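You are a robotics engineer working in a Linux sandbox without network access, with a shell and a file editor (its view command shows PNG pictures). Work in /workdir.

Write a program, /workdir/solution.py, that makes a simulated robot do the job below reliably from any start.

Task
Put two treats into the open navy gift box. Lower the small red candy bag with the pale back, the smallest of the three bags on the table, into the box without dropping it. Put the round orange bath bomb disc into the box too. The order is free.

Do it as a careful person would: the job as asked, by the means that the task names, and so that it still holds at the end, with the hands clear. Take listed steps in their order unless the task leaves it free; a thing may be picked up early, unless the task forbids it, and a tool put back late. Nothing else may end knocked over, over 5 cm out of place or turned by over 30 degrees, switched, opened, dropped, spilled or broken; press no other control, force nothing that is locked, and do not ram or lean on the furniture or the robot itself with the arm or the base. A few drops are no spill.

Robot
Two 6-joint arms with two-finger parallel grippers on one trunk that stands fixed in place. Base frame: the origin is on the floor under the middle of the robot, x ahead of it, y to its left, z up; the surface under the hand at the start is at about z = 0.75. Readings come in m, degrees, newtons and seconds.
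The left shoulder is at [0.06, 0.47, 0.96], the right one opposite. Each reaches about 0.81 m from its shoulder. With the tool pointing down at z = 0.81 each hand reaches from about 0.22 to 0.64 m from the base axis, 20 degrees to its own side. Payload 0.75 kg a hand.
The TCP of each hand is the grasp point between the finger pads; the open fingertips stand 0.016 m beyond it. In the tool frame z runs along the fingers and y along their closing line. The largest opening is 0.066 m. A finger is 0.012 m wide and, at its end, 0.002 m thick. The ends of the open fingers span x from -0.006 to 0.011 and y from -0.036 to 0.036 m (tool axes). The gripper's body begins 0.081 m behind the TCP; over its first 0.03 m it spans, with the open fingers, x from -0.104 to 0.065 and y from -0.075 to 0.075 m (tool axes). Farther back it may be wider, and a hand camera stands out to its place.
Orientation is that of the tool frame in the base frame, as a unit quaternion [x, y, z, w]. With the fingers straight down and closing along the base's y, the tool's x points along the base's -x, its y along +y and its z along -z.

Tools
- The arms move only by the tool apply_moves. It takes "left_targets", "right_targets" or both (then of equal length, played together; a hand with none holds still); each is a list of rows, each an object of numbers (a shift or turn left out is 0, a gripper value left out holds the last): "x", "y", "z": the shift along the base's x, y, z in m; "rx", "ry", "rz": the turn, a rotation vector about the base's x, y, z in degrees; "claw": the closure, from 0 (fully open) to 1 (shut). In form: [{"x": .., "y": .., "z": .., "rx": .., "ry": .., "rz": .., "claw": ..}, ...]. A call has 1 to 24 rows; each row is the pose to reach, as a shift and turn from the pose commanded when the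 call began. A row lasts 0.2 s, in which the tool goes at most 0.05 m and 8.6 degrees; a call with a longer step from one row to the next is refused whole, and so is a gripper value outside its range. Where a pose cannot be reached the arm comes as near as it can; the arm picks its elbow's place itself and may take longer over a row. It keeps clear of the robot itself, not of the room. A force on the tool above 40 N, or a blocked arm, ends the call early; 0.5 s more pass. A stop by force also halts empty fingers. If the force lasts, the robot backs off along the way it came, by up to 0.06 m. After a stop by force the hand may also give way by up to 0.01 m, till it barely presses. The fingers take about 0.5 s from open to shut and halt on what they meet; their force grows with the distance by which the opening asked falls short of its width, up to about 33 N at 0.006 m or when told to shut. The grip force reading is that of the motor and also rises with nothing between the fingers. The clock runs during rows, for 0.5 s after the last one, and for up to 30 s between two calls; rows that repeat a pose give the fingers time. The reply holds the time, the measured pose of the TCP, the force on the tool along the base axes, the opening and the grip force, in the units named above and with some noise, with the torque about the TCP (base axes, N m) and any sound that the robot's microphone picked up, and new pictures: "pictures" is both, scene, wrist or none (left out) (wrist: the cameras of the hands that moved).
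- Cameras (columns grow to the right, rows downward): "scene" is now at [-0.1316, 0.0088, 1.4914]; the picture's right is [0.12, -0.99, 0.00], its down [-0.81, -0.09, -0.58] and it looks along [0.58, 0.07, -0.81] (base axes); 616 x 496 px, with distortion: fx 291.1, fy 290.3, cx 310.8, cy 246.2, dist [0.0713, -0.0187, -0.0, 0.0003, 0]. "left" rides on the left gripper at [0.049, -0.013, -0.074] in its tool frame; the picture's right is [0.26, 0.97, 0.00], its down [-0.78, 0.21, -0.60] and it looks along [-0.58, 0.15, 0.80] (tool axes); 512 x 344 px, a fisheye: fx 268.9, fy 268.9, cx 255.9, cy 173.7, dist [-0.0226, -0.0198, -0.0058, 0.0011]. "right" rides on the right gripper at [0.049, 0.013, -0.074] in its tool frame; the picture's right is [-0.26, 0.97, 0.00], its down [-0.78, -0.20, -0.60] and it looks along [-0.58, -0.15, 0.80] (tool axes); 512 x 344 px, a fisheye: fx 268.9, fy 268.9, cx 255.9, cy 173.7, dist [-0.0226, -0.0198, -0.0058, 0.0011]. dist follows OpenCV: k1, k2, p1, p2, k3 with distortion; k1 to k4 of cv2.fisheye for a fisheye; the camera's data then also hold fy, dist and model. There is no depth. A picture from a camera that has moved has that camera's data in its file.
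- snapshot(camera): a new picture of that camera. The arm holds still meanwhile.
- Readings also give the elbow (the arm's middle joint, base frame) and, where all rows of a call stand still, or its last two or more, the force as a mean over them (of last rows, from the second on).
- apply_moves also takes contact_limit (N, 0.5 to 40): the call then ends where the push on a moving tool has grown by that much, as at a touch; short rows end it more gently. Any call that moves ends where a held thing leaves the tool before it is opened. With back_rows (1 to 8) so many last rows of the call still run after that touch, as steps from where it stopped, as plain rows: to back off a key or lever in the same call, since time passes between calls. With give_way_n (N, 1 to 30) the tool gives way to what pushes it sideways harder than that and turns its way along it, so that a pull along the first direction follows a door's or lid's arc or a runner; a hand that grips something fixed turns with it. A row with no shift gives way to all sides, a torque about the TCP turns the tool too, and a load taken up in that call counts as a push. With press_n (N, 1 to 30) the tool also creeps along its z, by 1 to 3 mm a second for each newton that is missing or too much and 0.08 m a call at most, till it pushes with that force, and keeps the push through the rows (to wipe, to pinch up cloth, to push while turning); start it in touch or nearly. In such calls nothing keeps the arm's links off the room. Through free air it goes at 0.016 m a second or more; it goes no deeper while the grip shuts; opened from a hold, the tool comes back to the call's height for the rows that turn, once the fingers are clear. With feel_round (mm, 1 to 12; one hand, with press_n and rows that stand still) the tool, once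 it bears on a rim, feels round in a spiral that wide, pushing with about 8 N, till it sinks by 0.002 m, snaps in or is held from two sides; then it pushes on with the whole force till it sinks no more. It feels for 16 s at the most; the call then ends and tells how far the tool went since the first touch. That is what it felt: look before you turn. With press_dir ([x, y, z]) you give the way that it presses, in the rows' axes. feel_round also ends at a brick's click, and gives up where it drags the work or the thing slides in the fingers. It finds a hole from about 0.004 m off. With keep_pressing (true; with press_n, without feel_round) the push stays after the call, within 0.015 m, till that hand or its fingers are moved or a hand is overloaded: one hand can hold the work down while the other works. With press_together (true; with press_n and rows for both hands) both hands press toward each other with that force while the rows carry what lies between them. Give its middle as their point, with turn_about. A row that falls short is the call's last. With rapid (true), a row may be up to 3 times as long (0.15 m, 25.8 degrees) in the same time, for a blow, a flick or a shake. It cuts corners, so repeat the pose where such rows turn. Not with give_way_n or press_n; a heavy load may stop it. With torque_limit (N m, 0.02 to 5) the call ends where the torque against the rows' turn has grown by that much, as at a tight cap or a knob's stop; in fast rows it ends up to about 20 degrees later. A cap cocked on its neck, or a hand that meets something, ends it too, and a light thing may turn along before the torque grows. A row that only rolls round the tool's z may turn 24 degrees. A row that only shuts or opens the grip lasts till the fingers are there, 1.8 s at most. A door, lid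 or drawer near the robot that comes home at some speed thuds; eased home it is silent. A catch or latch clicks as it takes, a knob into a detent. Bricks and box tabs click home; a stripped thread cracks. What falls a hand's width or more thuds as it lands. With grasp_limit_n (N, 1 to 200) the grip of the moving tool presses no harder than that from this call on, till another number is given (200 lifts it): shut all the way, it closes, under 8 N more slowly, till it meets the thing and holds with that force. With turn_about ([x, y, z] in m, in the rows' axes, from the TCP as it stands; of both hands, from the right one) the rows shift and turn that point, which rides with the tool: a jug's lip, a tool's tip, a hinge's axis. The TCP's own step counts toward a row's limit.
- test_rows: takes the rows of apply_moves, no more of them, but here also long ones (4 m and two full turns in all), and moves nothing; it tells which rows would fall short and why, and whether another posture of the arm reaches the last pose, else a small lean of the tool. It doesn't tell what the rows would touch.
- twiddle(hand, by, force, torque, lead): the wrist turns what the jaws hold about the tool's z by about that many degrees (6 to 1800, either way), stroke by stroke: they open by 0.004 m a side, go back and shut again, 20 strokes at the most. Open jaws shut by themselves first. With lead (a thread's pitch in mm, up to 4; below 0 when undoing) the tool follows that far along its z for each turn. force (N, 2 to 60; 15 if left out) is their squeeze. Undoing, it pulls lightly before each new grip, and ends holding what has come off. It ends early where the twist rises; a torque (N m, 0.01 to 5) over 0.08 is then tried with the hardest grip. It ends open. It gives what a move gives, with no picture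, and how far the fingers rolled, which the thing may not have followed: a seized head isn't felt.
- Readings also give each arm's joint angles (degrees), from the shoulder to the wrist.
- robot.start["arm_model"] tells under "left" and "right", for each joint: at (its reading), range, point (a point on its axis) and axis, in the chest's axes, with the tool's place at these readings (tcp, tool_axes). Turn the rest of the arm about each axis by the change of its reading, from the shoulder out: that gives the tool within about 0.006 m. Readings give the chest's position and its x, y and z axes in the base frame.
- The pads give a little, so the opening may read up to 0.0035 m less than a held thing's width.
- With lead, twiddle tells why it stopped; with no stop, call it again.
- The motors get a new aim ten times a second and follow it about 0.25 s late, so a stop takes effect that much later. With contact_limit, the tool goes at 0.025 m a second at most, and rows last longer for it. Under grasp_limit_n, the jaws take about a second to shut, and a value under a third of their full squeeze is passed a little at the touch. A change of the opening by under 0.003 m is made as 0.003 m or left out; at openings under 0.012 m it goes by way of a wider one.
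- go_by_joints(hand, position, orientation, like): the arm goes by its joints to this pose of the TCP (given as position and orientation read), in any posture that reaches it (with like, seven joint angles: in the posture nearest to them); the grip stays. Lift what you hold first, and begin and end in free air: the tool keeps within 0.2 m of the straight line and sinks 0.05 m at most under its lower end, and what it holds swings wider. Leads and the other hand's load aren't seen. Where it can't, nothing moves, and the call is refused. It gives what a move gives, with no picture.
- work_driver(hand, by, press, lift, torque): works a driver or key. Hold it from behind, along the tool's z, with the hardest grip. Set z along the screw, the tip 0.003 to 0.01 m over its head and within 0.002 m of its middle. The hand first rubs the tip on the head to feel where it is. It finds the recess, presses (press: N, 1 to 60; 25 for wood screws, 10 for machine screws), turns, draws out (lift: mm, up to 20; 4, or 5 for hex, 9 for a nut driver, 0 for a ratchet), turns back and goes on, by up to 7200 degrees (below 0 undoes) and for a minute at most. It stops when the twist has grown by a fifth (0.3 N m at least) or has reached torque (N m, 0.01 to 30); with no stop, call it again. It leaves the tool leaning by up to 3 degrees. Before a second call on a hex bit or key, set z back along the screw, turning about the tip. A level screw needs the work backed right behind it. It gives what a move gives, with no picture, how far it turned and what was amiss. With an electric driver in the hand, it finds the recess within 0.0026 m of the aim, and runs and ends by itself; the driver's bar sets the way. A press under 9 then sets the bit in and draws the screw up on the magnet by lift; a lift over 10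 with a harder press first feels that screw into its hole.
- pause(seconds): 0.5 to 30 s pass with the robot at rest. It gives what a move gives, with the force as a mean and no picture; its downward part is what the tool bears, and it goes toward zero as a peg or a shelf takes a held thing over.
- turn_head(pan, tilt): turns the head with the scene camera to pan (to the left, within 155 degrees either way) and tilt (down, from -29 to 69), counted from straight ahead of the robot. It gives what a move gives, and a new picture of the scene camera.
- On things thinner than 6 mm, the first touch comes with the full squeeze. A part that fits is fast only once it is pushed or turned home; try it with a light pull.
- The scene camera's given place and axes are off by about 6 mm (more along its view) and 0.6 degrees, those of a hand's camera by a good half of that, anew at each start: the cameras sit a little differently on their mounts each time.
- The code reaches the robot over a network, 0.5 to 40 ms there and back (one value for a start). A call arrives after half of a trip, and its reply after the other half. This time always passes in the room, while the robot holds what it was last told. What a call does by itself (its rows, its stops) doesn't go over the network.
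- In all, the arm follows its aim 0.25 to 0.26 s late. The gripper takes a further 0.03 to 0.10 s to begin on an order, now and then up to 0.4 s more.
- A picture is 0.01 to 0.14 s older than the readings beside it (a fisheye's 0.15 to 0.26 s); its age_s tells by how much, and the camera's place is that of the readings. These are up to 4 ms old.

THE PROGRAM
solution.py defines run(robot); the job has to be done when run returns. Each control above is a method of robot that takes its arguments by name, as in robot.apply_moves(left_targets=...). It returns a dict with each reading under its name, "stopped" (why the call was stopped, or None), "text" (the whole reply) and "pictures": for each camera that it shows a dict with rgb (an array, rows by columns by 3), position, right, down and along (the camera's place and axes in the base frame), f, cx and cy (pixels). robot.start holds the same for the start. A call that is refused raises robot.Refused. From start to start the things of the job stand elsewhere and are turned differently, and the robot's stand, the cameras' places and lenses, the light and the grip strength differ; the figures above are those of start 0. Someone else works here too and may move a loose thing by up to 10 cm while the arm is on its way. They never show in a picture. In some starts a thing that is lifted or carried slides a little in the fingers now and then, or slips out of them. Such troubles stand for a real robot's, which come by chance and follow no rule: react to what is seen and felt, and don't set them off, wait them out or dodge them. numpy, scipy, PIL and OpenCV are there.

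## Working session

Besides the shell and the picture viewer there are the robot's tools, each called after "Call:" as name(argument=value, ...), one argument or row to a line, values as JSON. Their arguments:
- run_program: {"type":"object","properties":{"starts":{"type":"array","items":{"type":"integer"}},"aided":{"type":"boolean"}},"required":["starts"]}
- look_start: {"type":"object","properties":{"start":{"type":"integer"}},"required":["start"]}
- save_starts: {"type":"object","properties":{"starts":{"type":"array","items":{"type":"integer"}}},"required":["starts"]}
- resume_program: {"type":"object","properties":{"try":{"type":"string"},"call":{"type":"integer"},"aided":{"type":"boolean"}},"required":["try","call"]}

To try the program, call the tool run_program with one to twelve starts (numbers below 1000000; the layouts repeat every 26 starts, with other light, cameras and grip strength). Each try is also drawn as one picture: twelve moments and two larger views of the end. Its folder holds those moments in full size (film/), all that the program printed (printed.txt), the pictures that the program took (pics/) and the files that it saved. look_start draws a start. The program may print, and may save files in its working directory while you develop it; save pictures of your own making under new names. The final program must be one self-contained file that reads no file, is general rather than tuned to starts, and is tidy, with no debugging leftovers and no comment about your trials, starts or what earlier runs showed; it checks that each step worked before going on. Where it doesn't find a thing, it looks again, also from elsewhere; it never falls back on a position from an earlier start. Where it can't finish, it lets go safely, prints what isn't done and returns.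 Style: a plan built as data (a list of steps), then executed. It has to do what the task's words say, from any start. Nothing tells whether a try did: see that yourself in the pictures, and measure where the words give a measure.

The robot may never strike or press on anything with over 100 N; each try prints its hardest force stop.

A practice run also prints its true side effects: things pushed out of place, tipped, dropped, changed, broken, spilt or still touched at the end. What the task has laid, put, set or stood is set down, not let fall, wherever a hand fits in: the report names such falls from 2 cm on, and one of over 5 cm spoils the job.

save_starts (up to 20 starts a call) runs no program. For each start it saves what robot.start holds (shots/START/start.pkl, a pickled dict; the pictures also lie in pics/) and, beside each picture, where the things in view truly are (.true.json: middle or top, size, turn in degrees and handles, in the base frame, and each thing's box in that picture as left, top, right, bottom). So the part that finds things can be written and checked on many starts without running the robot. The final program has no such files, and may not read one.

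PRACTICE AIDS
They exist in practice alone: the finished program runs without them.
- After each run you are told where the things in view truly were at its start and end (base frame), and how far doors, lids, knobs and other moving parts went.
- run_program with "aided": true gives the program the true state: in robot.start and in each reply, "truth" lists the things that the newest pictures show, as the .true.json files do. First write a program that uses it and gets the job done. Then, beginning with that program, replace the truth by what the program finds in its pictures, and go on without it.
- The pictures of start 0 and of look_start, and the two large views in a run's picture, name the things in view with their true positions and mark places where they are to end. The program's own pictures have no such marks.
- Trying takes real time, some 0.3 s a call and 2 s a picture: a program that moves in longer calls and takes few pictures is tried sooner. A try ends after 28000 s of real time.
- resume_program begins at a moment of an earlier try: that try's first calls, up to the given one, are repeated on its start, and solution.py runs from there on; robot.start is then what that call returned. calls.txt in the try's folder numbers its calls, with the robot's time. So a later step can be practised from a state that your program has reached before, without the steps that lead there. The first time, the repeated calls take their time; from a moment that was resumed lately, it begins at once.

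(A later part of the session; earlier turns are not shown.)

```bash
cd /workdir/dev; cat src/a_base.py src/b_scene0.py src/b_vision.py
```

```text
"""Put the bath bomb disc and the small red candy bag into the open navy gift box.

Poses are 4 x 4 matrices in the base frame, lengths are in m and angles in degrees.
Most functions take whole batches of poses, so that a search can try many at once.
"""
from dataclasses import dataclass, field

import cv2
import numpy as np
from scipy.spatial.transform import Rotation

TABLE = 0.75
BOX_HALF = np.array([0.0865, 0.0785])
BOX_HEIGHT = 0.131
BOX_WALL = 0.004


class Trouble(Exception):
    """A step did not work out."""


# ---------------------------------------------------------------- geometry

def shift(x=0.0, y=0.0, z=0.0):
    step = np.stack(np.broadcast_arrays(x, y, z), -1)
    pose = np.tile(np.eye(4), step.shape[:-1] + (1, 1))
    pose[..., :3, 3] = step
    return pose


def turn(x=0.0, y=0.0, z=0.0):
    """The turn by a rotation vector."""
    vector = np.stack(np.broadcast_arrays(x, y, z), -1)
    pose = np.tile(np.eye(4), vector.shape[:-1] + (1, 1))
    matrices = Rotation.from_rotvec(vector.reshape(-1, 3), degrees=True).as_matrix()
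    pose[..., :3, :3] = matrices.reshape(vector.shape + (3,))
    return pose


def place(pose):
    return pose[..., :3, 3]


def moved(pose, step):
    return shift(*np.moveaxis(np.asarray(step, float), -1, 0)) @ pose


def carry(pose, points):
    """Points given in the pose's own frame, in the frame around it."""
    return points @ np.swapaxes(pose[..., :3, :3], -1, -2) + pose[..., None, :3, 3]


def inverse(pose):
    return np.linalg.inv(pose)


def turn_between(start, end):
    return Rotation.from_matrix(end[:3, :3] @ start[:3, :3].T).as_rotvec(degrees=True)


def between(start, end, share):
    """The poses that lie these shares of the straight way from start to end."""
    share = np.asarray(share, float)[..., None]
    poses = turn(*np.moveaxis(share * turn_between(start, end), -1, 0)) @ start
    poses[..., :3, 3] = place(start) + share * (place(end) - place(start))
    return poses


def heading(pose):
    return np.degrees(np.arctan2(pose[..., 1, 0], pose[..., 0, 0]))


def slope(pose):
    """How far the pose's z axis leans from the vertical, up or down."""
    return np.degrees(np.arccos(np.clip(np.abs(pose[..., 2, 2]), 0, 1)))


def excess(value):
    return np.maximum(value, 0)


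def search(cost, low, high, seeds=1500, size=40, rounds=40, start=None):
    """Differential evolution; cost takes one array for each unknown. Gives the best and its cost."""
    rng = np.random.default_rng(0)
    low, high = np.array(low, float), np.array(high, float)
    crowd = rng.uniform(low, high, (seeds, len(low)))
    if start is not None:
        crowd = np.vstack([np.clip(start, low, high), crowd])
    costs = np.concatenate([cost(*part.T) for part in np.array_split(crowd, 1 + len(crowd) // 200)])
    for _ in range(rounds):
        order = np.argsort(costs)[:size]
        crowd, costs = crowd[order], costs[order]
        leader, one, other = (crowd[rng.integers(n, size=size)] for n in (size // 5, size, size))
        trial = crowd + rng.uniform(0.3, 0.9, (size, 1)) * (leader - crowd + one - other)
        trial = np.clip(np.where(rng.random(trial.shape) < 0.9, trial, crowd), low, high)
        trial_costs = cost(*trial.T)
        better = trial_costs < costs
        crowd[better], costs[better] = trial[better], trial_costs[better]
    return crowd[costs.argmin()], costs.min()


# ---------------------------------------------------------------- the things

def corners(half_x, half_y, *heights):
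    return np.array([[i * half_x, j * half_y, z] for z in heights
                     for i, j in ((-1, -1), (1, -1), (1, 1), (-1, 1))])


def skin(rings, step=0.011):
    """Points along the edges of a body given by four-cornered rings."""
    def line(a, b):
        return np.linspace(a, b, 1 + int(np.ceil(np.linalg.norm(b - a) / step)), endpoint=False)
    rings = np.array(rings, float).reshape(-1, 4, 3)
    edges = [(a, b) for ring in rings for a, b in zip(ring, np.roll(ring, 1, 0))]
    edges += zip(rings[:-1].reshape(-1, 3), rings[1:].reshape(-1, 3))
    points = np.vstack([line(a, b) for a, b in edges])
    return points[np.sort(np.unique(np.round(points / (0.6 * step)), axis=0, return_index=True)[1])]


def wheel(count):
    """The two rims of the disc, whose axis is y."""
    angles = np.linspace(0, 2 * np.pi, count, endpoint=False)
    return np.array([[0.025 * np.sin(a), y, 0.025 * np.cos(a)] for a in angles for y in (-0.008, 0.008)])


@dataclass(frozen=True, eq=False)
class Shape:
    """A thing as it rests on the table. The origin is where it is gripped, y is the closing line."""
    name: str
    outline: np.ndarray         # corners of the hull that a camera sees
    body: np.ndarray            # points that must keep clear of other things
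    height: float               # of the origin over what the thing rests on
    thickness: float = 0.0      # between the fingers
    depth: float = 0.0          # of the origin beyond the TCP when it is held
    most_lean: float = 0.0      # of the tool about the closing line
    most_tilt: float = 0.0      # of the thing as it is let go in the box
    sway: float = 0.0           # how loosely its place in the fingers is known


BOX = Shape("gift box", corners(*BOX_HALF, 0, BOX_HEIGHT), skin(corners(*BOX_HALF, 0, BOX_HEIGHT)), 0.0)
DISC = Shape("bath bomb disc", np.maximum(wheel(20), [-1, -1, -0.0225]), wheel(12), 0.0225,
             thickness=0.016, depth=0.021, most_lean=45, most_tilt=50)
FLAT_DISC = Shape("bath bomb disc", wheel(20)[:, [0, 2, 1]], wheel(12)[:, [0, 2, 1]], 0.008,
                  thickness=0.05, depth=0.012, most_lean=40, most_tilt=70)
BAG = Shape("candy bag",
            np.vstack([corners(0.063, 0.002, -0.133, 0.035), corners(0.04, 0.018, -0.1, -0.03)]),
            skin(np.vstack([corners(0.065, 0.02, -0.135, -0.05), corners(0.065, 0.004, 0.035)]), 0.016), 0.135,
            thickness=0.012, depth=0.010, most_lean=65, most_tilt=6, sway=0.006)


@dataclass
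class Thing:
    shape: Shape
    pose: np.ndarray


def resting(shape, x, y, yaw):
    return shift(x, y, TABLE + shape.height) @ turn(z=yaw)


# ---------------------------------------------------------------- the arms

SIDE = {"left": 1, "right": -1}
UPPER_ARM, FOREARM, WRIST_TO_TCP = 0.3059, 0.3, 0.1997
CRANK = 11.31
LONGEST_REACH = 0.594
JOINT_LOW = np.array([-120, -85, 15, -150, 18, -160])
JOINT_HIGH = np.array([120, 65, 160, 150, 118, 160])
WIDEST = 0.066
DOWN = turn(y=180)


def shoulder(hand):
    return np.array([0.06, 0.47 * SIDE[hand], 0.96])


def wrist(hand, tool):
    """From the shoulder to the wrist's centre."""
    return place(tool) - WRIST_TO_TCP * tool[..., :3, 2] - shoulder(hand)


def bearing(hand, point):
    away = point - shoulder(hand)
    return np.degrees(np.arctan2(away[..., 1], away[..., 0]))


def tool_at(hand, angles):
    swing, lift, bend, roll, pitch, spin = np.moveaxis(angles, -1, 0)
    return (shift(*shoulder(hand)) @ turn(z=swing) @ turn(y=lift + CRANK - 90) @ shift(UPPER_ARM)
            @ turn(y=bend - CRANK) @ shift(FOREARM) @ turn(x=roll) @ turn(y=pitch) @ turn(x=spin)
            @ shift(WRIST_TO_TCP) @ turn(y=90))


def joints_at(hand, tool):
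    arm = wrist(hand, tool)
    reach = np.linalg.norm(arm, axis=-1)
    bend = np.arccos(np.clip((reach ** 2 - UPPER_ARM ** 2 - FOREARM ** 2) / (2 * UPPER_ARM * FOREARM), -1, 1))
    rise = np.arcsin(arm[..., 2] / reach) + np.arctan2(FOREARM * np.sin(bend), UPPER_ARM + FOREARM * np.cos(bend))
    swing, rise, bend = np.degrees([np.arctan2(arm[..., 1], arm[..., 0]), rise, bend])
    m = turn(y=rise - bend) @ turn(z=-swing) @ tool @ turn(y=-90)
    roll, pitch, spin = np.degrees([np.arctan2(m[..., 1, 0], -m[..., 2, 0]), np.arccos(np.clip(m[..., 0, 0], -1, 1)),
                                    np.arctan2(m[..., 0, 1], m[..., 0, 2])])
    return np.stack([swing, 90 - CRANK - rise, bend + CRANK, roll, pitch, spin], -1)


def within_reach(hand, tool):
    """The pose, drawn level towards the shoulder as far as the arm's length asks."""
    arm = wrist(hand, tool)
    level = np.linalg.norm(arm[..., :2], axis=-1)
    too_far = excess(1 - np.sqrt(excess(LONGEST_REACH ** 2 - arm[..., 2] ** 2)) / level)
    return moved(tool, -too_far[..., None] * arm * [1, 1, 0])


def finger_rings(side, opening):
    """Sections of one finger from its tip back to the rail, in the tool frame."""
    sections = [(0.016, -0.004, 0.009, 0.0, 0.002), (-0.033, -0.017, 0.022, 0.003, 0.021),
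                (-0.055, -0.024, 0.031, 0.004, 0.025), (-0.08, -0.018, 0.025, 0.005, 0.026)]
    return np.array([[[x, side * (opening / 2 + y), z] for x, y in ((a, c), (b, c), (b, d), (a, d))]
                     for z, a, b, c, d in sections])


def gripper_parts(hand, opening):
    """Fingers, rail, camera housings, motor and wrist, each as rings in the tool frame."""
    def across(section, *ys):
        return [[[x, y, z] for x, z in section] for y in ys]

    def rail(y, a, b):
        return [[a, y, -0.081], [b, y, -0.081], [b, y, -0.105], [a, y, -0.105]]
    return [finger_rings(-1, opening), finger_rings(1, opening),
            [rail(-0.075, -0.016, 0.024), rail(0, -0.034, 0.041), rail(0.075, -0.016, 0.024)],
            across([(-0.102, -0.097), (-0.06, -0.114), (-0.07, -0.14), (-0.112, -0.122)], -0.022, 0.022),
            across([(-0.06, -0.114), (-0.03, -0.1), (-0.03, -0.12), (-0.06, -0.125)], -0.015, 0.015),
            across([(0.03, -0.082), (0.056, -0.069), (0.066, -0.081), (0.056, -0.092)],
                   -0.004 * SIDE[hand], -0.024 * SIDE[hand]),
            corners(0.03, 0.025, -0.11, -0.22)]


def gripper_points(hand, opening):
    return np.vstack([skin(part) for part in gripper_parts(hand, opening)])


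@dataclass
class Scene:
    box: Thing
    treats: dict
    def crowding(self, poses, points, but=None, clutter=True):
        things=[self.box]+[t for t in self.treats.values() if t is not but]
        return sum(crowding(gaps(t,poses,points)) for t in things)
    def others(self,treat): return [t for t in self.treats.values() if t is not treat]
    def room(self,P):
        b=np.abs(carry(inverse(self.box.pose),P)[...,:2])-BOX_HALF
        return np.minimum(np.minimum(P[...,0]-0.295,b.max(-1)),0.5-P[...,0])


# ---------------------------------------------------------------- seeing

COMPASS = np.array([[np.cos(a), np.sin(a)] for a in np.linspace(0, 2 * np.pi, 48, endpoint=False)]).T
GRID = 0.008
GRID_X, GRID_Y = np.arange(0.16, 0.85, GRID), np.arange(-0.7, 0.7, GRID)
CELLS = np.stack(np.meshgrid(GRID_X, GRID_Y, [TABLE], indexing="ij"), -1)[:, :, 0]


def ramp(value, zero, one):
    return np.clip((value - zero) / (one - zero), 0, 1)


def blur(image, sigma):
    return cv2.GaussianBlur(image, (0, 0), sigma)


def sample(image, pixels):
    pixels = pixels.astype("f4")
    return cv2.remap(image, pixels[..., 0], pixels[..., 1], cv2.INTER_LINEAR)


def fill(image, pixels, value):
    cv2.fillConvexPoly(image, cv2.convexHull(np.round(np.clip(pixels, -9999, 9999)).astype("i4")), value)


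def camera_axes(picture):
    return np.array([picture["right"], picture["down"], picture["along"]], float).T


def lens(picture, rays):
    """Where rays, given in the base frame's axes, meet the picture."""
    x, y, z = np.moveaxis(rays @ camera_axes(picture), -1, 0)
    k, off_axis = picture["dist"], np.hypot(x, y) + 1e-9
    if picture["model"] == "fisheye":
        angle = np.arctan2(off_axis, z)
        radius = angle * np.polyval([k[3], k[2], k[1], k[0], 1], angle ** 2)
    else:
        radius = np.minimum(off_axis / np.maximum(z, 1e-3), 1.7)
        radius = radius * np.polyval([k[4], k[1], k[0], 1], radius ** 2)
    return np.stack([picture["cx"] + picture["f"] * radius * x / off_axis,
                     picture["cy"] + picture["fy"] * radius * y / off_axis], -1)


def colour_maps(rgb):
    """How much each pixel looks like the yellow table, and like each of the things, from 0 to 1."""
    red, green, blue = np.moveaxis(blur(rgb.astype("f4"), 0.6), -1, 0)
    yellow = (green - blue > 0.5 * red + 10) & (green < 1.2 * red)
    unclipped = yellow & (red < 250)
    tint, level = 0.85, 150.0
    if unclipped.sum() > 1500:
        tint, level = float(np.median(green[unclipped] / red[unclipped])), float(np.median(red[yellow]))
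    warmth = (red - green / tint) / (red + 12)
    yellowness = (green - blue) / (red + 12) / tint
    dark = ramp(np.maximum(red, green), 0.5 * level, 0.22 * level)
    table = ramp(yellowness, 0.25, 0.62) * ramp(warmth, 0.3, 0.12) * (1 - dark)
    pale = (1 - table) * (1 - dark) * ramp(warmth, -0.3, -0.18)
    orange = ramp(warmth, 0.04, 0.2) * ramp(warmth, 0.68, 0.56) * ramp(yellowness, 0.08, 0.16) * ramp(red, 20, 40)
    scarlet = ramp(warmth, 0.2, 0.45) * ramp(yellowness, 0.3, 0.16)
    return {"table": table, "glare": ramp(green, 215, 235) * ramp(red, 225, 245), "orange": orange, "red": scarlet,
            BOX.name: dark * ramp(warmth, 0.35, 0.15),
            DISC.name: np.maximum(orange, 0.4 * pale * (1 - scarlet)),
            BAG.name: np.maximum(scarlet, 0.5 * pale)}


class View:
    """A picture, straightened as if by a plain camera that looks at the aim, with the robot masked out."""

    def __init__(self, picture, robot_parts, aim=None, pivot=None):
        self.eye, self.axes, self.pivot = np.array(picture["position"], float), camera_axes(picture), pivot
        self.focal, self.size = picture["f"], picture["rgb"].shape[1::-1]
        if aim is not None:
            ahead = (aim - self.eye) / np.linalg.norm(aim - self.eye)
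            right = np.cross(self.axes[:, 1], ahead)
            right /= np.linalg.norm(right)
            self.axes, self.focal, self.size = np.column_stack([right, np.cross(ahead, right), ahead]), 170, (640, 640)
        self.centre = (np.array(self.size) - 1) / 2
        across, below = np.meshgrid(*(np.arange(n) - c for n, c in zip(self.size, self.centre)))
        source = lens(picture, np.stack([across, below, np.full_like(across, self.focal)], -1) @ self.axes.T)
        shown = np.ones(picture["rgb"].shape[:2], "u1")
        if picture["model"] == "fisheye":
            shown = cv2.circle(0 * shown, (round(picture["cx"]), round(picture["cy"])), 250, 1, -1)
        for rings in robot_parts:
            for near, far in zip(rings, rings[1:]):
                steps = np.linspace(near, far, 6)
                for piece in zip(steps, steps[1:]):
                    fill(shown, lens(picture, np.vstack(piece) - self.eye), 0)
        self.shown = cv2.erode(sample(shown, source), np.ones((5, 5), "u1"), borderValue=0).astype("f4")
        self.maps = {key: sample(image.astype("f4"), source) for key, image in colour_maps(picture["rgb"]).items()}
        self.edges = {}

    def project(self, points):
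        rays = (points - self.eye) @ self.axes
        return self.centre + self.focal * rays[..., :2] / np.maximum(rays[..., 2:], 1e-3)

    def hide(self, points):
        fill(self.shown, self.project(points), 0)
        self.edges = {}

    def outline(self, shape, poses, count=72):
        """Evenly spread pixels on the outline at each pose, and the outward normals there."""
        pixels = self.project(carry(poses, shape.outline))
        ring = np.take_along_axis(pixels, (pixels @ COMPASS).argmax(1)[..., None], 1)
        side = np.roll(ring, -1, 1) - ring
        length = np.linalg.norm(side, axis=-1, keepdims=True)
        ends = np.cumsum(length, 1)
        way = (np.arange(count)[:, None] + 0.5) / count * ends[:, -1:]
        index = (way > np.swapaxes(ends, 1, 2)).sum(-1, keepdims=True)
        ring, side, length, ends = (np.take_along_axis(a, index, 1) for a in (ring, side, length, ends))
        along = side / np.maximum(length, 1e-9)
        return ring + along * (way - ends + length), along[..., ::-1] * [1, -1]

    def contrast(self, shape, poses, widths):
        """How well the outline lies on edges of the thing's colour, seen with these amounts of blur."""
        key = shape.name, widths
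        if key not in self.edges:
            slopes = -np.stack(np.gradient(self.maps[shape.name])[::-1], -1) * self.shown[..., None]
            self.edges[key] = sum(2.5 * np.hypot(w, 0.8) * blur(slopes, w) for w in widths).astype("f4") / len(widths)
        pixels, normals = self.outline(shape, poses)
        return (sample(self.edges[key], pixels) * normals).sum(-1).mean(-1)

    def cover(self, key, shape, poses, shares=(0.2, 0.5, 0.8)):
        """The mean of a colour map on the outline, scaled about its middle by these shares."""
        pixels, _ = self.outline(shape, poses, 32)
        middle = pixels.mean(1, keepdims=True)
        pixels = np.concatenate([middle + share * (pixels - middle) for share in shares], 1)
        shown = sample(self.shown, pixels)
        return (sample(self.maps[key], pixels) * shown).sum(1) / (shown.sum(1) + 3)

    def visible(self, shape, pose):
        return sample(self.shown, self.outline(shape, pose[None])[0]).mean()


def merit(view, shape, poses):
    """How much the scene picture looks like the shape at these poses; about 1 for a clear sight."""
    if shape is BOX:
        return view.contrast(shape, poses, (1.0, 3.0)) + 2 * (view.cover(shape.name, shape, poses) - 0.85)
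    if shape.name == BAG.name:
        return (view.contrast(shape, poses, (1.0, 2.5)) + 0.6 * view.cover("red", shape, poses, (0.93,))
                - 0.6 * view.cover("table", shape, poses))
    return (view.contrast(shape, poses, (0.8, 1.6)) + 0.4 * view.cover("orange", shape, poses)
            - 0.4 * (1 - np.maximum(*(view.cover(key, shape, poses, (1.6, 2.1)) for key in ("table", "glare")))))


def fit_resting(view, shape, x, y, reach):
    best, cost = search(lambda *pose: -merit(view, shape, resting(shape, *pose)),
                        [x - reach, y - reach, -20], [x + reach, y + reach, 200], seeds=500, size=25, rounds=25)
    return -cost, Thing(shape, resting(shape, *best))


def candidates(view, shape, count=5):
    """Places on the table where the shape may rest, as (merit, thing), the best first."""
    size = float(np.ptp(shape.outline, axis=0).max())
    middles = CELLS + [0, 0, shape.height + shape.outline[:, 2].mean()]
    key = {BOX.name: BOX.name, BAG.name: "red"}.get(shape.name, shape.name)
    likeness = sample(view.maps[key] * view.shown, view.project(middles))
    promise = blur(likeness, 0.25 * size / GRID) - blur(likeness, 0.75 * size / GRID)
    table = cv2.morphologyEx((sample(view.maps["table"], view.project(CELLS)) > 0.5).astype("u1"),
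                             cv2.MORPH_OPEN, np.ones((3, 3), "u1"))
    top = np.zeros_like(table)
    if table.any():
        fill(top, cv2.findNonZero(table), 1)
    promise *= top * (np.hypot(CELLS[..., 0] - 0.06, np.abs(CELLS[..., 1]) - 0.47) < 0.82)
    found = []
    for _ in range(count):
        cell = CELLS[np.unravel_index(promise.argmax(), promise.shape)]
        promise[np.linalg.norm(CELLS - cell, axis=-1) < 0.6 * size] = 0
        found.append(fit_resting(view, shape, *cell[:2], 0.015 + 0.3 * size))
    return sorted(found, key=lambda item: -item[0])
```

```bash
cd /workdir/dev; cat src/c_plan.py src/d_arms.py
```

```text
# ---------------------------------------------------------------- choosing poses
# Costs count roughly in millimetres: of fall, of missing clearance and of overreach.

RELAY_COST = 22
PASSING_GAP = 0.018
CRUISING_LEVEL = 0.96
LEANS = np.arange(-65, 66, 5.0)
NO_LOAD = np.empty((0, 3))


def straight(hand, start, goal, step):
    count = 1 + int(max(np.linalg.norm(place(goal) - place(start)) / step,
                        np.abs(joints_at(hand, goal) - joints_at(hand, start)).max() / 6))
    return within_reach(hand, between(start, goal, np.arange(1, count + 1) / count))


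def way_over(hand, start, goal, load):
    """Poses that lead up, over everything on the table and down to the goal, and whether the load stays level.

    The load is given as points in the tool frame."""
    points = np.vstack([gripper_points(hand, WIDEST), load])

    def raised(poses):
        return within_reach(hand, shift(z=excess(CRUISING_LEVEL - carry(poses, points)[..., 2].min(-1))) @ poses)

    top, far_top = raised(start), raised(goal)
    up, down = straight(hand, start, top, 0.025), straight(hand, far_top, goal, 0.02)
    first, last = joints_at(hand, top), joints_at(hand, far_top)
    count = 2 + int(max(np.abs(last - first) / [3, 4, 6, 7, 7, 7]))
    change = far_top @ inverse(top)
    twist = np.degrees(np.arctan2(change[1, 0] - change[0, 1], change[0, 0] + change[1, 1]))
    for angle in (twist, twist - 360 * np.sign(twist)):
        shares = np.linspace(0, 1, max(count, int(abs(angle) / 6)))
        level = turn(z=shares * angle) @ between(top, turn(z=-angle) @ far_top, shares)
        level[:, :3, 3] = place(between(top, far_top, shares))
        way = np.concatenate([up, raised(level), down])
        angles = joints_at(hand, way)
        if np.abs(np.diff(angles, axis=0)).max() < 40 and np.all((JOINT_LOW - 10 < angles) & (angles < JOINT_HIGH + 10)):
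            return way, True
    return np.concatenate([up, raised(tool_at(hand, np.linspace(first, last, count))), down]), False


def strain(hand, tool):
    angles = joints_at(hand, tool)
    reach = 1000 * np.linalg.norm(wrist(hand, tool), axis=-1)
    return (2 * excess(np.maximum(JOINT_LOW - angles, angles - JOINT_HIGH)).sum(-1)
            + 0.25 * excess(reach - 570) + 4 * excess(reach - 1000 * LONGEST_REACH))


def gaps(thing, pose, points):
    """Distances from carried points to a thing. Room above the box's rim counts double."""
    x, y, z = np.moveaxis(carry((inverse(thing.pose) @ pose).astype("f4"), points.astype("f4")), -1, 0)
    half_x, half_y, top = thing.shape.body.max(0).tolist()
    beside = np.maximum(np.abs(x) - half_x, np.abs(y) - half_y)
    if thing.shape is BOX:
        return np.sqrt((beside + BOX_WALL / 2) ** 2 + 4 * excess(z - top) ** 2) - BOX_WALL / 2
    return np.maximum(beside, z - top)


def crowding(distances):
    """The cost of coming this near; distances are by candidate, pose and point."""
    nearest = 1000 * distances.min((1, 2))
    return (0.35 * excess(25 - nearest) + 2 * excess(10 - nearest) + 8 * excess(6 - nearest)
            + 300 * excess(0.006 - distances).sum((1, 2)))


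def grip_pose(shape, lean, flip=0, tip=0):
    """The tool in the frame of the thing that it grips."""
    return turn(z=flip) @ turn(x=tip) @ turn(y=lean) @ DOWN @ shift(z=-shape.depth)


def standoff(shape):
    return shape.outline[:, 2].max() + 0.036 - shape.depth


@dataclass
class Grasp:
    lean: float
    flip: float
    tip: float
    opening: float
    cost: float

    def pose(self, shape):
        return grip_pose(shape, self.lean, self.flip, self.tip)


def grasps(scene, hand, treat, leans, later=None):
    """For each lean, the best way to come at the treat, near to a later pose of the tool if one is given."""
    shape, best = treat.shape, {}
    lean, flip, tip = (a.ravel() for a in np.meshgrid(leans, [0, 180], [0, -8, 8, -16, 16, -24, 24]))
    way = (treat.pose @ grip_pose(shape, lean, flip, tip))[:, None] @ shift(z=np.linspace(0, -standoff(shape), 3))
    base = strain(hand, way).max(1) + 0.5 * np.abs(tip) + 0.12 * np.abs(lean) + 100 * (np.abs(lean) > shape.most_lean)
    if later is not None:
        base += 0.03 * np.abs(joints_at(hand, way[:, 0]) - joints_at(hand, later)).sum(-1)
    for narrowed in (0, 0.3, 0.55):
        opening = WIDEST - narrowed * (WIDEST - shape.thickness)
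        costs = base + 12 * narrowed + scene.crowding(way, gripper_points(hand, opening), but=treat)
        for row in zip(lean, flip, tip, [opening] * len(costs), costs):
            if row[0] not in best or row[-1] < best[row[0]].cost:
                best[row[0]] = Grasp(*row)
    return [best[key] for key in leans]


def let_go_opening(shape):
    return min(WIDEST, shape.thickness + 0.013)


def way_in(shape, outward, yaw, tilt_x, tilt_y, u, v, fall, swing, back, shares):
    """Poses of a treat in the box's frame, from where it is let go (share 0) to above the rim (share 1).

    On the way up it leans by swing and comes nearer to the shoulder by back."""
    shares = np.asarray(shares, float)
    cos, sin = np.cos(np.radians(outward)), np.sin(np.radians(outward))
    yaw, tilt_x, tilt_y, u, v, fall, swing, back = (
        np.asarray(a)[..., None] for a in (yaw, tilt_x, tilt_y, u, v, fall, swing, back))
    attitude = turn(shares * swing * sin, -shares * swing * cos) @ turn(tilt_x, tilt_y) @ turn(z=yaw)
    foot = 0 if shape.most_tilt > 45 else shape.height
    attitude = attitude @ shift(z=foot)
    lowest = carry(attitude, shape.body)[..., 2].min(-1)
    level = (1 - shares) * (BOX_WALL + fall) + shares * (BOX_HEIGHT + PASSING_GAP)
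    return shift(u - shares * back * cos, v - shares * back * sin, level - lowest) @ attitude


@dataclass
class Insertion:
    hand: str
    lean: float
    yaw: float
    outward: float
    settings: np.ndarray
    cost: float

    def poses(self, shape, shares):
        return way_in(shape, self.outward, *self.settings, shares)


def insertions(scene, hand, shape, grasp_costs=None, grip=None, like=None):
    """Good ways into the box, the best first: for a given grip, or each with its best lean by the grasp costs."""
    box, gripper = scene.box, gripper_points(hand, let_go_opening(shape))
    treat = scene.treats.get(shape.name)
    outward = bearing(hand, place(box.pose)) - heading(box.pose)
    shares = np.array([0, 0.07, 0.15, 0.25, 0.36, 0.5, 0.65, 0.82, 1])

    def cost(lean, *settings):
        _, tilt_x, tilt_y, _, _, fall, swing, back = settings
        inside = way_in(shape, outward, *settings, shares)
        way = box.pose @ inside
        tools = way @ (grip_pose(shape, lean)[:, None] if grip is None else grip)
        total = 1000 * (fall + 2 * excess(fall - 0.014)) + strain(hand, tools[:, ::4]).max(1)
        total += scene.crowding(tools, gripper, but=treat) + crowding(gaps(box, way, shape.body) - shape.sway)
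        total += sum(0.6 * crowding(gaps(other, way, shape.body)) for other in scene.others(treat))
        total += 2000 * excess(np.abs(carry(inside[:, 0], shape.body)[..., :2]) - BOX_HALF).max((1, 2))
        total += (3 * np.hypot(tilt_x, tilt_y) + 6 * np.abs(swing)) / max(shape.most_tilt, 15) + 30 * np.abs(back)
        if shape is not BAG:
            across = carry(inside[:, 0], shape.body)[..., 1]
            total += 300 * excess(0.012 - np.maximum(across.min(1), -across.max(1)))
        return total if grasp_costs is None else total + np.interp(lean, LEANS, grasp_costs)

    lean, tilt = shape.most_lean * (grip is None), shape.most_tilt
    yaws, spread, along, fall, back = ((0, 180), 35, 0.02, 0, 0.03) if shape is BAG else ((0, 90, 180, 270), 60, 0.06, 0.06, 0.08)
    found = []
    for yaw in yaws if like is None else [like.yaw]:
        best, best_cost = search(cost, [-lean, yaw - spread, -tilt, -tilt, -along, -0.055, 0, -5, -0.01],
                                 [lean, yaw + spread, tilt, tilt, along, 0.055, fall, 22, back],
                                 seeds=800, rounds=100, start=None if like is None else np.r_[0, like.settings])
        found.append(Insertion(hand, 5 * round(best[0] / 5), yaw, outward, best[1:], best_cost))
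    return sorted(found, key=lambda way: way.cost)


def resting_spot(scene, treat, giver, grip, way_on):
    """A free place on the table where one hand can set the treat down and a hand can take it up."""
    shape = treat.shape
    backs = shift(z=np.array([0, -standoff(shape)]))
    grippers = {hand: gripper_points(hand, WIDEST) for hand in SIDE}

    def effort(hand, tools):
        way = tools[:, None] @ backs
        return strain(hand, way).max(1) + scene.crowding(way, grippers[hand], but=treat)

    def cost(x, y, yaw):
        pose = resting(shape, x, y, yaw)
        taking = np.minimum(*(effort(way_on.hand, pose @ grip_pose(shape, way_on.lean, flip)) for flip in (0, 180)))
        room = 1000 * scene.room(carry(pose, shape.body)).min(1)
        return effort(giver, pose @ grip) + taking + 0.1 * excess(90 - room) + 2 * excess(25 - room)

    best, best_cost = search(cost, [0.2, -0.3, -180], [0.6, 0.3, 180])
    return resting(shape, *best), best_cost


@dataclass
class Route:
    """One hand's part: take the treat and either put it in, or set it down for the way that follows."""
    hand: str
    grasp: Grasp
    way: Insertion
    direct: bool
    cost: float


def best_route(scene, treat, may_set_down):
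    shape, routes, easiest = treat.shape, [], {}
    for hand in SIDE:
        options = grasps(scene, hand, treat, LEANS)
        easiest[hand] = min(options, key=lambda grasp: grasp.cost)
        if easiest[hand].cost > 150:
            continue
        for way in insertions(scene, hand, shape, [grasp.cost for grasp in options]):
            grip = grip_pose(shape, way.lean)
            entry = scene.box.pose @ way.poses(shape, [1])[0] @ grip
            grasp, = grasps(scene, hand, treat, [way.lean], later=entry)
            _, level = way_over(hand, treat.pose @ grasp.pose(shape), entry, carry(inverse(grip), shape.body))
            routes.append(Route(hand, grasp, way, True, way.cost + (0 if level else 60 * (shape is BAG))))
    if not routes:
        raise Trouble(f"no hand reaches the {shape.name}")
    giver = min(SIDE, key=lambda hand: easiest[hand].cost)
    grasp = easiest[giver]
    if may_set_down and min(route.cost for route in routes) > RELAY_COST + grasp.cost + 5:
        for taker in SIDE:
            way = insertions(scene, taker, shape, 0.12 * np.abs(LEANS))[0]
            _, spot_cost = resting_spot(scene, treat, giver, grip_pose(shape, grasp.lean), way)
            routes.append(Route(giver, grasp, way, False, RELAY_COST + grasp.cost + spot_cost + way.cost))
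    return min(routes, key=lambda route: route.cost)


# ---------------------------------------------------------------- moving

FRICTION_LAG = np.array([0.25, 1.0, 0.55, 0.25, 0.25, 0.25])


class Arms:
    """Moves the arms, leading each joint by the angle that its friction holds it back."""

    def __init__(self, robot):
        self.robot = robot
        self.readings = dict(robot.start)
        self.lag = {hand: np.zeros(6) for hand in SIDE}

    def note(self, reply):
        self.readings.update(reply)
        return reply

    def tool(self, hand):
        pose = shift(*self.readings[hand + "_position"])
        pose[:3, :3] = Rotation.from_quat(self.readings[hand + "_orientation"]).as_matrix()
        return pose

    def opening(self, hand):
        return self.readings[hand + "_grip_width"]

    def send(self, hand, rows, **options):
        reply = self.note(self.robot.apply_moves(**{hand + "_targets": rows}, **options))
        if reply["stopped"]:
            raise Trouble(f"the {hand} arm {reply['stopped']}")

    def follow(self, hand, poses):
        """Runs through poses that lie close together."""
        waiting = list(joints_at(hand, np.array(poses)))
        while waiting:
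            first = aim = joints_at(hand, self.tool(hand))
            lag, rows = self.lag[hand], []
            origin = last = tool_at(hand, first + lag)
            while waiting and len(rows) < 19:
                lag, aim = np.clip(lag + 3 * (waiting[0] - aim), -FRICTION_LAG, FRICTION_LAG), waiting.pop(0)
                pose = tool_at(hand, aim + lag)
                count = 1 + int(max(np.linalg.norm(place(pose) - place(last)) / 0.048,
                                    np.linalg.norm(turn_between(last, pose)) / 8.3))
                for row in between(last, pose, np.arange(1, count + 1) / count):
                    numbers = np.r_[place(row) - place(origin), turn_between(origin, row)]
                    rows.append(dict(zip(("x", "y", "z", "rx", "ry", "rz"), numbers.tolist())))
                last = pose
            self.lag[hand] = lag
            self.send(hand, rows)
            reached = joints_at(hand, self.tool(hand))
            slack = np.where(np.abs(reached - first) > 0.25, np.sign(reached - first) * FRICTION_LAG,
                             np.clip(lag + aim - reached, -FRICTION_LAG, FRICTION_LAG))
            self.lag[hand] = np.where(np.abs(lag) < FRICTION_LAG, slack, lag)

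    def line(self, hand, goal, step=0.02):
        self.follow(hand, straight(hand, self.tool(hand), goal, step))

    def settle(self, hand, goal, tolerance=0.003):
        for _ in range(3):
            if np.linalg.norm(place(goal) - place(self.tool(hand))) < tolerance:
                break
            self.line(hand, goal)

    def travel(self, hand, goal, load=NO_LOAD):
        self.follow(hand, way_over(hand, self.tool(hand), goal, load)[0])

    def park(self, hand):
        """Takes the hand out of the scene camera's view of the table."""
        goal = shift(0.28, 0.5 * SIDE[hand], 1.1) @ DOWN
        if np.linalg.norm(place(goal) - place(self.tool(hand))) > 0.04:
            self.travel(hand, goal)

    def open(self, hand, opening=WIDEST):
        if abs(self.opening(hand) - opening) > 0.003:
            self.send(hand, [{"claw": float(1 - opening / WIDEST)}])

    def shut(self, hand, force):
        self.send(hand, [{"claw": 1.0}], grasp_limit_n=force)
```

```bash
cd /workdir/dev; cat src/e_aided.py common.py t_scene.py
```

```text
import pickle, time, traceback
NAMES={'bath bomb disc':'bath bomb disc','candy bag':'candy bag','gift box':'navy gift box'}
@dataclass
class Scene:
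    box: Thing
    treats: dict
    def crowding(self, poses, points, but=None, clutter=True):
        things=[self.box]+[t for t in self.treats.values() if t is not but]
        return sum(crowding(gaps(t,poses,points)) for t in things)
    def room(self,P):
        b=np.abs(carry(inverse(self.box.pose),P)[...,:2])-BOX_HALF
        return np.minimum(np.minimum(P[...,0]-0.295,b.max(-1)),0.5-P[...,0])
class Spy:
    def __init__(s,robot):
        s.r=robot; s.start=robot.start; s.Refused=robot.Refused; s.log=[('start',robot.start)]; s.tag=''; s.T={}; s.out=open('trace.txt','w'); s.eat(robot.start); s.clock=0
    def eat(s,rep):
        s.clock=rep.get('clock',getattr(s,'clock',0))
        for t in rep.get('truth',[]): s.T[t['name']]=t
    def say(s,*a): print(f'{s.clock:5.1f}',*a,file=s.out,flush=True)
    def __getattr__(s,n):
        def f(**k):
            rep=getattr(s.r,n)(**k); s.log.append((s.tag,rep)); s.eat(rep)
            if rep.get('stopped'): s.say('STOP',rep['text'][:600])
            return rep
        return f
class Job:
    def __init__(s,robot):
        s.robot=robot; s.arms=Arms(robot); s.say=robot.say
    def look(s,tag,*cams):
        s.robot.tag=tag
        for c in cams: s.robot.snapshot(camera=c)
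        s.robot.tag=''
    def true(s,name):
        t=s.robot.T[NAMES[name]]
        if name=='gift box': return Thing(BOX,resting(BOX,*t['centre'][:2],t['yaw']))
        if name=='candy bag':
            if t['tilt']>30: raise RuntimeError('bag lies')
            return Thing(BAG,shift(*t['centre'])@shift(z=.05)@turn(z=t['yaw']))
        sh=FLAT_DISC if t['foot_top_z'][1]-t['foot_top_z'][0]<.03 else DISC
        return Thing(sh,shift(*t['centre'])@turn(z=t['yaw']))
    def tell(s,tag,hand,goal,name):
        t=s.robot.T[NAMES[name]]; T=s.arms.tool(hand); r=s.arms.readings; b=s.robot.T['navy gift box']
        s.say(tag,hand[0],place(T).round(3),'err',((place(T)-place(goal))*1000).round(),turn_between(goal,T).round(1),'F',np.round(r[hand+'_contact_force']),'w',r[hand+'_grip_width'],'| in tool',(carry(inverse(T),np.array([t['centre']]))[0]*1000).round(),t['yaw'],t['tilt'],'foot',t['foot_top_z'][0],'| box',b['centre'][:2],b['yaw'])
    def survey(s):
        for h in SIDE: s.arms.park(h)
        s.robot.tag='survey'; s.arms.note(s.robot.turn_head(pan=0,tilt=48)); s.robot.tag=''
        old=getattr(s,'scene',None)
        s.scene=Scene(s.true('gift box'),{n:s.true(n) for n in(DISC.name,BAG.name)})
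    def pick(s,name,hand,lean,later):
        A=s.arms; treat=s.scene.treats[name]; sh=treat.shape
        g=grasps(s.scene,hand,treat,[lean],later@grip_pose(sh,lean))[0]; s.say('grasp',name,hand,g); grip=grip_pose(sh,g.lean,g.flip,g.tip)
        A.open(hand,g.opening)
        goal=within_reach(hand,treat.pose@grip@shift(z=-standoff(sh)-.045)); A.travel(hand,goal)
        for k in range(6):
            s.look(f'hover{k} {name}',hand,'scene'); s.tell('hover',hand,goal,name)
            new=s.true(name); d=np.linalg.norm(place(new.pose)-place(treat.pose))
            if d>.03: raise Trouble('moved')
            treat.pose=treat.pose.copy(); treat.pose[:3,3]=place(new.pose)
            if k and d<.003: break
            goal=treat.pose@grip@shift(z=-standoff(sh)); A.line(hand,goal)
        goal=treat.pose@grip
        for b in(.02,.008,0): A.line(hand,goal@shift(z=-b),.01)
        s.look(f'down {name}',hand); s.tell('down',hand,goal,name)
        A.shut(hand,28 if sh is BAG else 20)
        s.grip=grip_pose(sh,g.lean); s.hand=hand
        if A.opening(hand)<.004: raise Trouble('missed')
        goal=goal@shift(z=-.02); goal=shift(z=.015)@goal; A.line(hand,goal,.01)
        s.look(f'lifted {name}',hand,'scene'); s.tell('lifted',hand,goal,name)
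    def measure(s,name,hand):
        t=s.robot.T[NAMES[name]]; pose=s.arms.tool(hand)@inverse(s.grip)
        c=carry(pose,np.array([[0,0,-.05 if name==BAG.name else 0]]))[0]
        s.grip=inverse(moved(pose,t['centre']-c))@s.arms.tool(hand)
    def set_down(s,name,hand,way):
        A=s.arms; treat=s.scene.treats[name]; sh=treat.shape; s.measure(name,hand)
        spot,c=resting_spot(s.scene,treat,hand,s.grip,way.hand,way.lean); s.say('spot',place(spot).round(3),heading(spot).round(),c)
        goal=spot@s.grip; g=shift(z=.04)@goal; A.travel(hand,g,carry(inverse(s.grip),sh.body)); s.look(f'overspot {name}',hand,'scene'); s.tell('overspot',hand,g,name)
        s.measure(name,hand); goal=spot@s.grip
        for b in(.02,.006,-.004): A.line(hand,shift(z=b)@goal,.01)
        s.look(f'setdown {name}',hand); s.tell('setdown',hand,goal,name)
        A.open(hand,let_go_opening(sh)); A.open(hand); g=goal@shift(z=-standoff(sh)); A.line(hand,g,.01)
        s.look(f'left {name}',hand); s.tell('left',hand,g,name)
    def put_in(s,name,hand):
        A=s.arms; treat=s.scene.treats[name]; sh=treat.shape; s.measure(name,hand)
        way=insertion(s.scene,hand,sh,grip=s.grip); s.say('way',way.cost.round(1),way.settings[:3].round(),(way.settings[3:6]*1000).round(),way.settings[6:].round(3))
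        at=lambda share:s.scene.box.pose@way.poses(sh,[share])[0]@s.grip
        goal=within_reach(hand,shift(z=.025)@at(1)); A.travel(hand,goal,carry(inverse(s.grip),sh.body))
        for k in range(8):
            s.look(f'entry{k} {name}',hand,'scene'); s.tell('entry',hand,goal,name); s.measure(name,hand)
            new=s.true('gift box'); d=np.linalg.norm(place(new.pose)-place(s.scene.box.pose))
            if name==BAG.name: D=s.scene.treats[DISC.name]; D.pose=new.pose@inverse(s.scene.box.pose)@D.pose
            s.scene.box=new
            if d>.012:
                way=insertion(s.scene,hand,sh,grip=s.grip); s.say('way',way.cost.round(1),way.settings[:3].round(),(way.settings[3:6]*1000).round(),way.settings[6:].round(3))
                goal=within_reach(hand,shift(z=.025)@at(1)); A.travel(hand,goal,carry(inverse(s.grip),sh.body)); continue
            if k and d<.003 and np.linalg.norm(place(at(1))-place(A.tool(hand)))<.008: break
            goal=at(1); A.line(hand,goal)
        for share in(.8,.55,.3,.12,0):
            goal=at(share); A.line(hand,goal,.012)
            if share in(.55,): s.look(f'half {name}',hand)
            s.tell(f'in{share}',hand,goal,name)
        goal=shift(z=-.004)@goal; A.line(hand,goal)
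        s.look(f'bottom {name}',hand); s.tell('bottom',hand,goal,name)
        A.open(hand,let_go_opening(sh) if sh is not BAG else .04)
        if sh is BAG: goal=A.tool(hand)@shift(z=-.07); A.line(hand,goal,.012)
        else:
            for share in(.2,.5,1): goal=at(share); A.line(hand,goal,.012); s.tell(f'out{share}',hand,goal,name)
        A.open(hand)
        s.look(f'after {name}',hand); s.tell('after',hand,goal,name)
def run(robot):
    np.set_printoptions(suppress=True,linewidth=250)
    spy=Spy(robot); J=Job(spy); fails=0
    try:
        for name in(DISC.name,BAG.name):
            relays=0
            while fails<4:
                try:
                    J.survey(); treat=J.scene.treats[name]
                    if (np.abs(carry(inverse(J.scene.box.pose),place(treat.pose)[None])[0,:2])<BOX_HALF).all(): break
                    hand,lean,on,later=route(J.scene,treat,relays<1); spy.say('route',name,hand,lean,on and (on.hand,on.lean,on.cost))
                    J.pick(name,hand,lean,later)
                    if on: J.set_down(name,hand,on); relays+=1
                    else: J.put_in(name,hand)
                except Trouble as e:
                    fails+=1; print('trouble',str(e)[:150]); spy.say('TROUBLE',e)
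                    J.look('trouble','scene',hand); J.tell('trouble',hand,J.arms.tool(hand),name)
                    spy.pause(seconds=1); J.look('trouble2','scene',hand); J.tell('trouble',hand,J.arms.tool(hand),name)
                    J.arms.open(hand)
    except Exception as e:
        print('EXC',repr(e)); spy.say(traceback.format_exc())
    finally: pickle.dump(spy.log,open('log.pkl','wb'))
import pickle, json, numpy as np, cv2, os, glob
def load(s):
    return pickle.load(open(f'/workdir/shots/{s}/start.pkl','rb'))
def truth(s):
    T={}
    for c in ['scene','left','right']:
        for t in json.load(open(f'/workdir/shots/{s}/pics/000_{c}.true.json'))['things']:
            T.setdefault(t['name'],t)
    return T
def save(p,rgb): cv2.imwrite(p,cv2.cvtColor(np.ascontiguousarray(rgb),cv2.COLOR_RGB2BGR))
def grid(ims,n):
    h=max(i.shape[0] for i in ims); w=max(i.shape[1] for i in ims)
    rows=(len(ims)+n-1)//n
    G=np.zeros((rows*h,n*w,3),np.uint8)
    for k,i in enumerate(ims):
        G[k//n*h:k//n*h+i.shape[0],k%n*w:k%n*w+i.shape[1]]=i
    return G
from scipy.spatial.transform import Rotation as Rot
class Cam:
    def __init__(s,p):
        s.p=p; s.rgb=p.get('rgb'); s.pos=np.array(p['position'],float)
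        M=np.array([p['right'],p['down'],p['along']],float).T
        U,_,Vt=np.linalg.svd(M); s.R=U@Vt
        s.K=np.array([[p['f'],0,p['cx']],[0,p['fy'],p['cy']],[0,0,1.]]); s.D=np.array(p['dist'],float); s.fish=p['model']=='fisheye'
    def proj(s,P,R=None,pos=None):
        R=s.R if R is None else R; pos=s.pos if pos is None else pos
        q=(np.asarray(P,float)-pos)@R
        k=s.D
        if s.fish:
            r=np.hypot(q[...,0],q[...,1])+1e-12; t=np.arctan2(r,q[...,2]); t2=t*t
            g=t*(1+t2*(k[0]+t2*(k[1]+t2*(k[2]+t2*k[3]))))/r
            x,y=q[...,0]*g,q[...,1]*g
        else:
            x,y=q[...,0]/q[...,2],q[...,1]/q[...,2]; r2=x*x+y*y; g=1+r2*(k[0]+r2*(k[1]+r2*k[4]))
            x,y=x*g+2*k[2]*x*y+k[3]*(r2+2*x*x),y*g+k[2]*(r2+2*y*y)+2*k[3]*x*y
        return np.stack([s.K[0,0]*x+s.K[0,2],s.K[1,1]*y+s.K[1,2]],-1)
    def rays(s,uv):
        uv=np.asarray(uv,float).reshape(-1,1,2)
        n=(cv2.fisheye.undistortPoints(uv,s.K,s.D) if s.fish else cv2.undistortPoints(uv,s.K,s.D)).reshape(-1,2)
        d=np.c_[n,np.ones(len(n))]; d/=np.linalg.norm(d,axis=1)[:,None]
        return d@s.R.T
def boxpts(c,yaw,size,z0=0.75):
    a=np.radians(yaw); u=np.array([np.cos(a),np.sin(a),0]); v=np.array([-np.sin(a),np.cos(a),0])
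    return np.array([[c[0],c[1],z0+k*size[2]]+u*i*size[0]/2+v*j*size[1]/2 for k in (0,1) for i,j in ((-1,-1),(1,-1),(1,1),(-1,1))])
EDGES=[(0,1),(1,2),(2,3),(3,0),(4,5),(5,6),(6,7),(7,4),(0,4),(1,5),(2,6),(3,7)]
def drawbox(im,cam,P,col=(0,255,0),sc=1,off=(0,0),**kw):
    for a,b in EDGES:
        q=(cam.proj(np.linspace(P[a],P[b],12),**kw)-off+0.5)*sc-0.5
        cv2.polylines(im,[np.round(q*16).astype(np.int32)],False,col,1,cv2.LINE_AA,4)
def gamma(im,g=0.6): return (255*(im/255.)**g).astype(np.uint8)
def pictures(d):
    """(tag, camera name, picture, readings, truth) of an exploration log"""
    L=pickle.load(open(d+'/log.pkl','rb')); last={};T={}
    for t,r in L:
        last.update(r)
        for x in r.get('truth',[]): T[x['name']]=x
        for c,p in r.get('pictures',{}).items(): yield t,c,p,dict(last),dict(T)
SET=[1,2,4,8,9,10,13,14,17,22,23,24]
def scene_set():
    """(label, scene picture, readings, truth) of all saved starts and surveys"""
    for s in list(range(26))+list(range(1000,1060)):
        S=load(s); yield f's{s}',S['pictures']['scene'],S,truth(s)
    for d in sorted(glob.glob('/workdir/runs/005_*')+glob.glob('/workdir/runs/009_*')+glob.glob('/workdir/runs/010_*')):
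        for k,(t,c,p,r,T) in enumerate(pictures(d)):
            if t=='survey': yield d[-12:].split('/')[-1].replace('_start','/')+f'/{k}',p,r,T
import sys,time
from common import truth,scene_set,save,grid,pictures
exec(''.join(open('src/'+f).read() for f in('a_base.py','b_vision.py')))
np.set_printoptions(precision=3,suppress=True,linewidth=200)
NAMES={DISC.name:'bath bomb disc',BAG.name:'candy bag',BOX.name:'navy gift box'}
def tool_of(r,h):
    T=shift(*r[h+'_position']); T[:3,:3]=Rotation.from_quat(r[h+'_orientation']).as_matrix(); return T
def grown(rings,m):
    rings=np.array(rings,float).reshape(-1,4,3); return rings+m*np.sign(rings-rings.mean(1,keepdims=True))
def parts(r):
    return [carry(tool_of(r,h),grown(p,.008)) for h in SIDE for p in gripper_parts(h,r[h+'_grip_width'])]
def draw(v,p,things,sc=3,half=45):
    a,b=np.meshgrid(*(np.arange(n)-c for n,c in zip(v.size,v.centre)))
    im=sample(p['rgb'],lens(p,np.stack([a,b,np.full_like(a,v.focal)],-1)@v.axes.T)); im=(im*(.5+.5*v.shown[...,None])).astype('u1')
    c=v.outline(things[0][0].shape,things[0][0].pose[None])[0][0].mean(0) if half<300 else v.centre
    n=int(2*half*sc); M=np.array([[sc,0,n/2-sc*c[0]],[0,sc,n/2-sc*c[1]]]); im=cv2.warpAffine(im,M,(n,n),flags=cv2.INTER_CUBIC)
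    for t,col in things:
        q=v.outline(t.shape,t.pose[None],200)[0][0]*sc+M[:,2]; cv2.polylines(im,[np.round(np.clip(q,-5000,5000)*16).astype('i4')],True,col,1,cv2.LINE_AA,4)
    return im
if __name__=='__main__':
    shape={'box':BOX,'bag':BAG,'disc':DISC}[sys.argv[1]]; E=[]; ims=[]
    for lab,p,r,T in scene_set():
        if NAMES[shape.name] not in T: continue
        t=T[NAMES[shape.name]]
        if shape is not BOX and np.abs(np.array(t['centre'][:2])-T['navy gift box']['centre'][:2]).max()<.075: continue
        v=View(p,parts(r)); true=Thing(shape,resting(shape,*t['centre'][:2],t['yaw'])); vis=v.visible(shape,true.pose)
        if vis<.6: continue
        t0=time.time(); C=candidates(v,shape); m,th=C[0]; d=(place(th.pose)-place(true.pose))[:2]*1000; dy=(heading(th.pose)-t['yaw']+90)%180-90
        sec=max([c[0] for c in C if np.linalg.norm(place(c[1].pose)-place(true.pose))>.06]+[-1])
        E.append([*d,dy,m,sec]); bad=np.hypot(*d)>35 or abs(dy)>{'box':5,'bag':10,'disc':20}[sys.argv[1]] or m-sec<.25
        if bad:
            print(lab,d.round(),round(dy),f'm {m:.2f} 2nd {sec:.2f} vis {vis:.2f}',[place(c[1].pose)[:2] for c in C[:2]])
            im=draw(v,p,[(true,(0,255,0)),(th,(255,0,255))],*((2,60) if shape is not DISC else (6,20))); cv2.putText(im,lab,(2,14),0,.5,(0,0,255),1); ims.append(im)
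    E=np.array(E); ok=np.hypot(E[:,0],E[:,1])<35
    print(len(E),ok.sum(),'mean',E[ok].mean(0),'sd',E[ok].std(0),'min m',E[ok,3].min(),'max 2nd',E[:,4].max(),'t',time.time()-t0)
    if ims: save(f'g_{sys.argv[1]}.png',grid(ims[:24],6))
```

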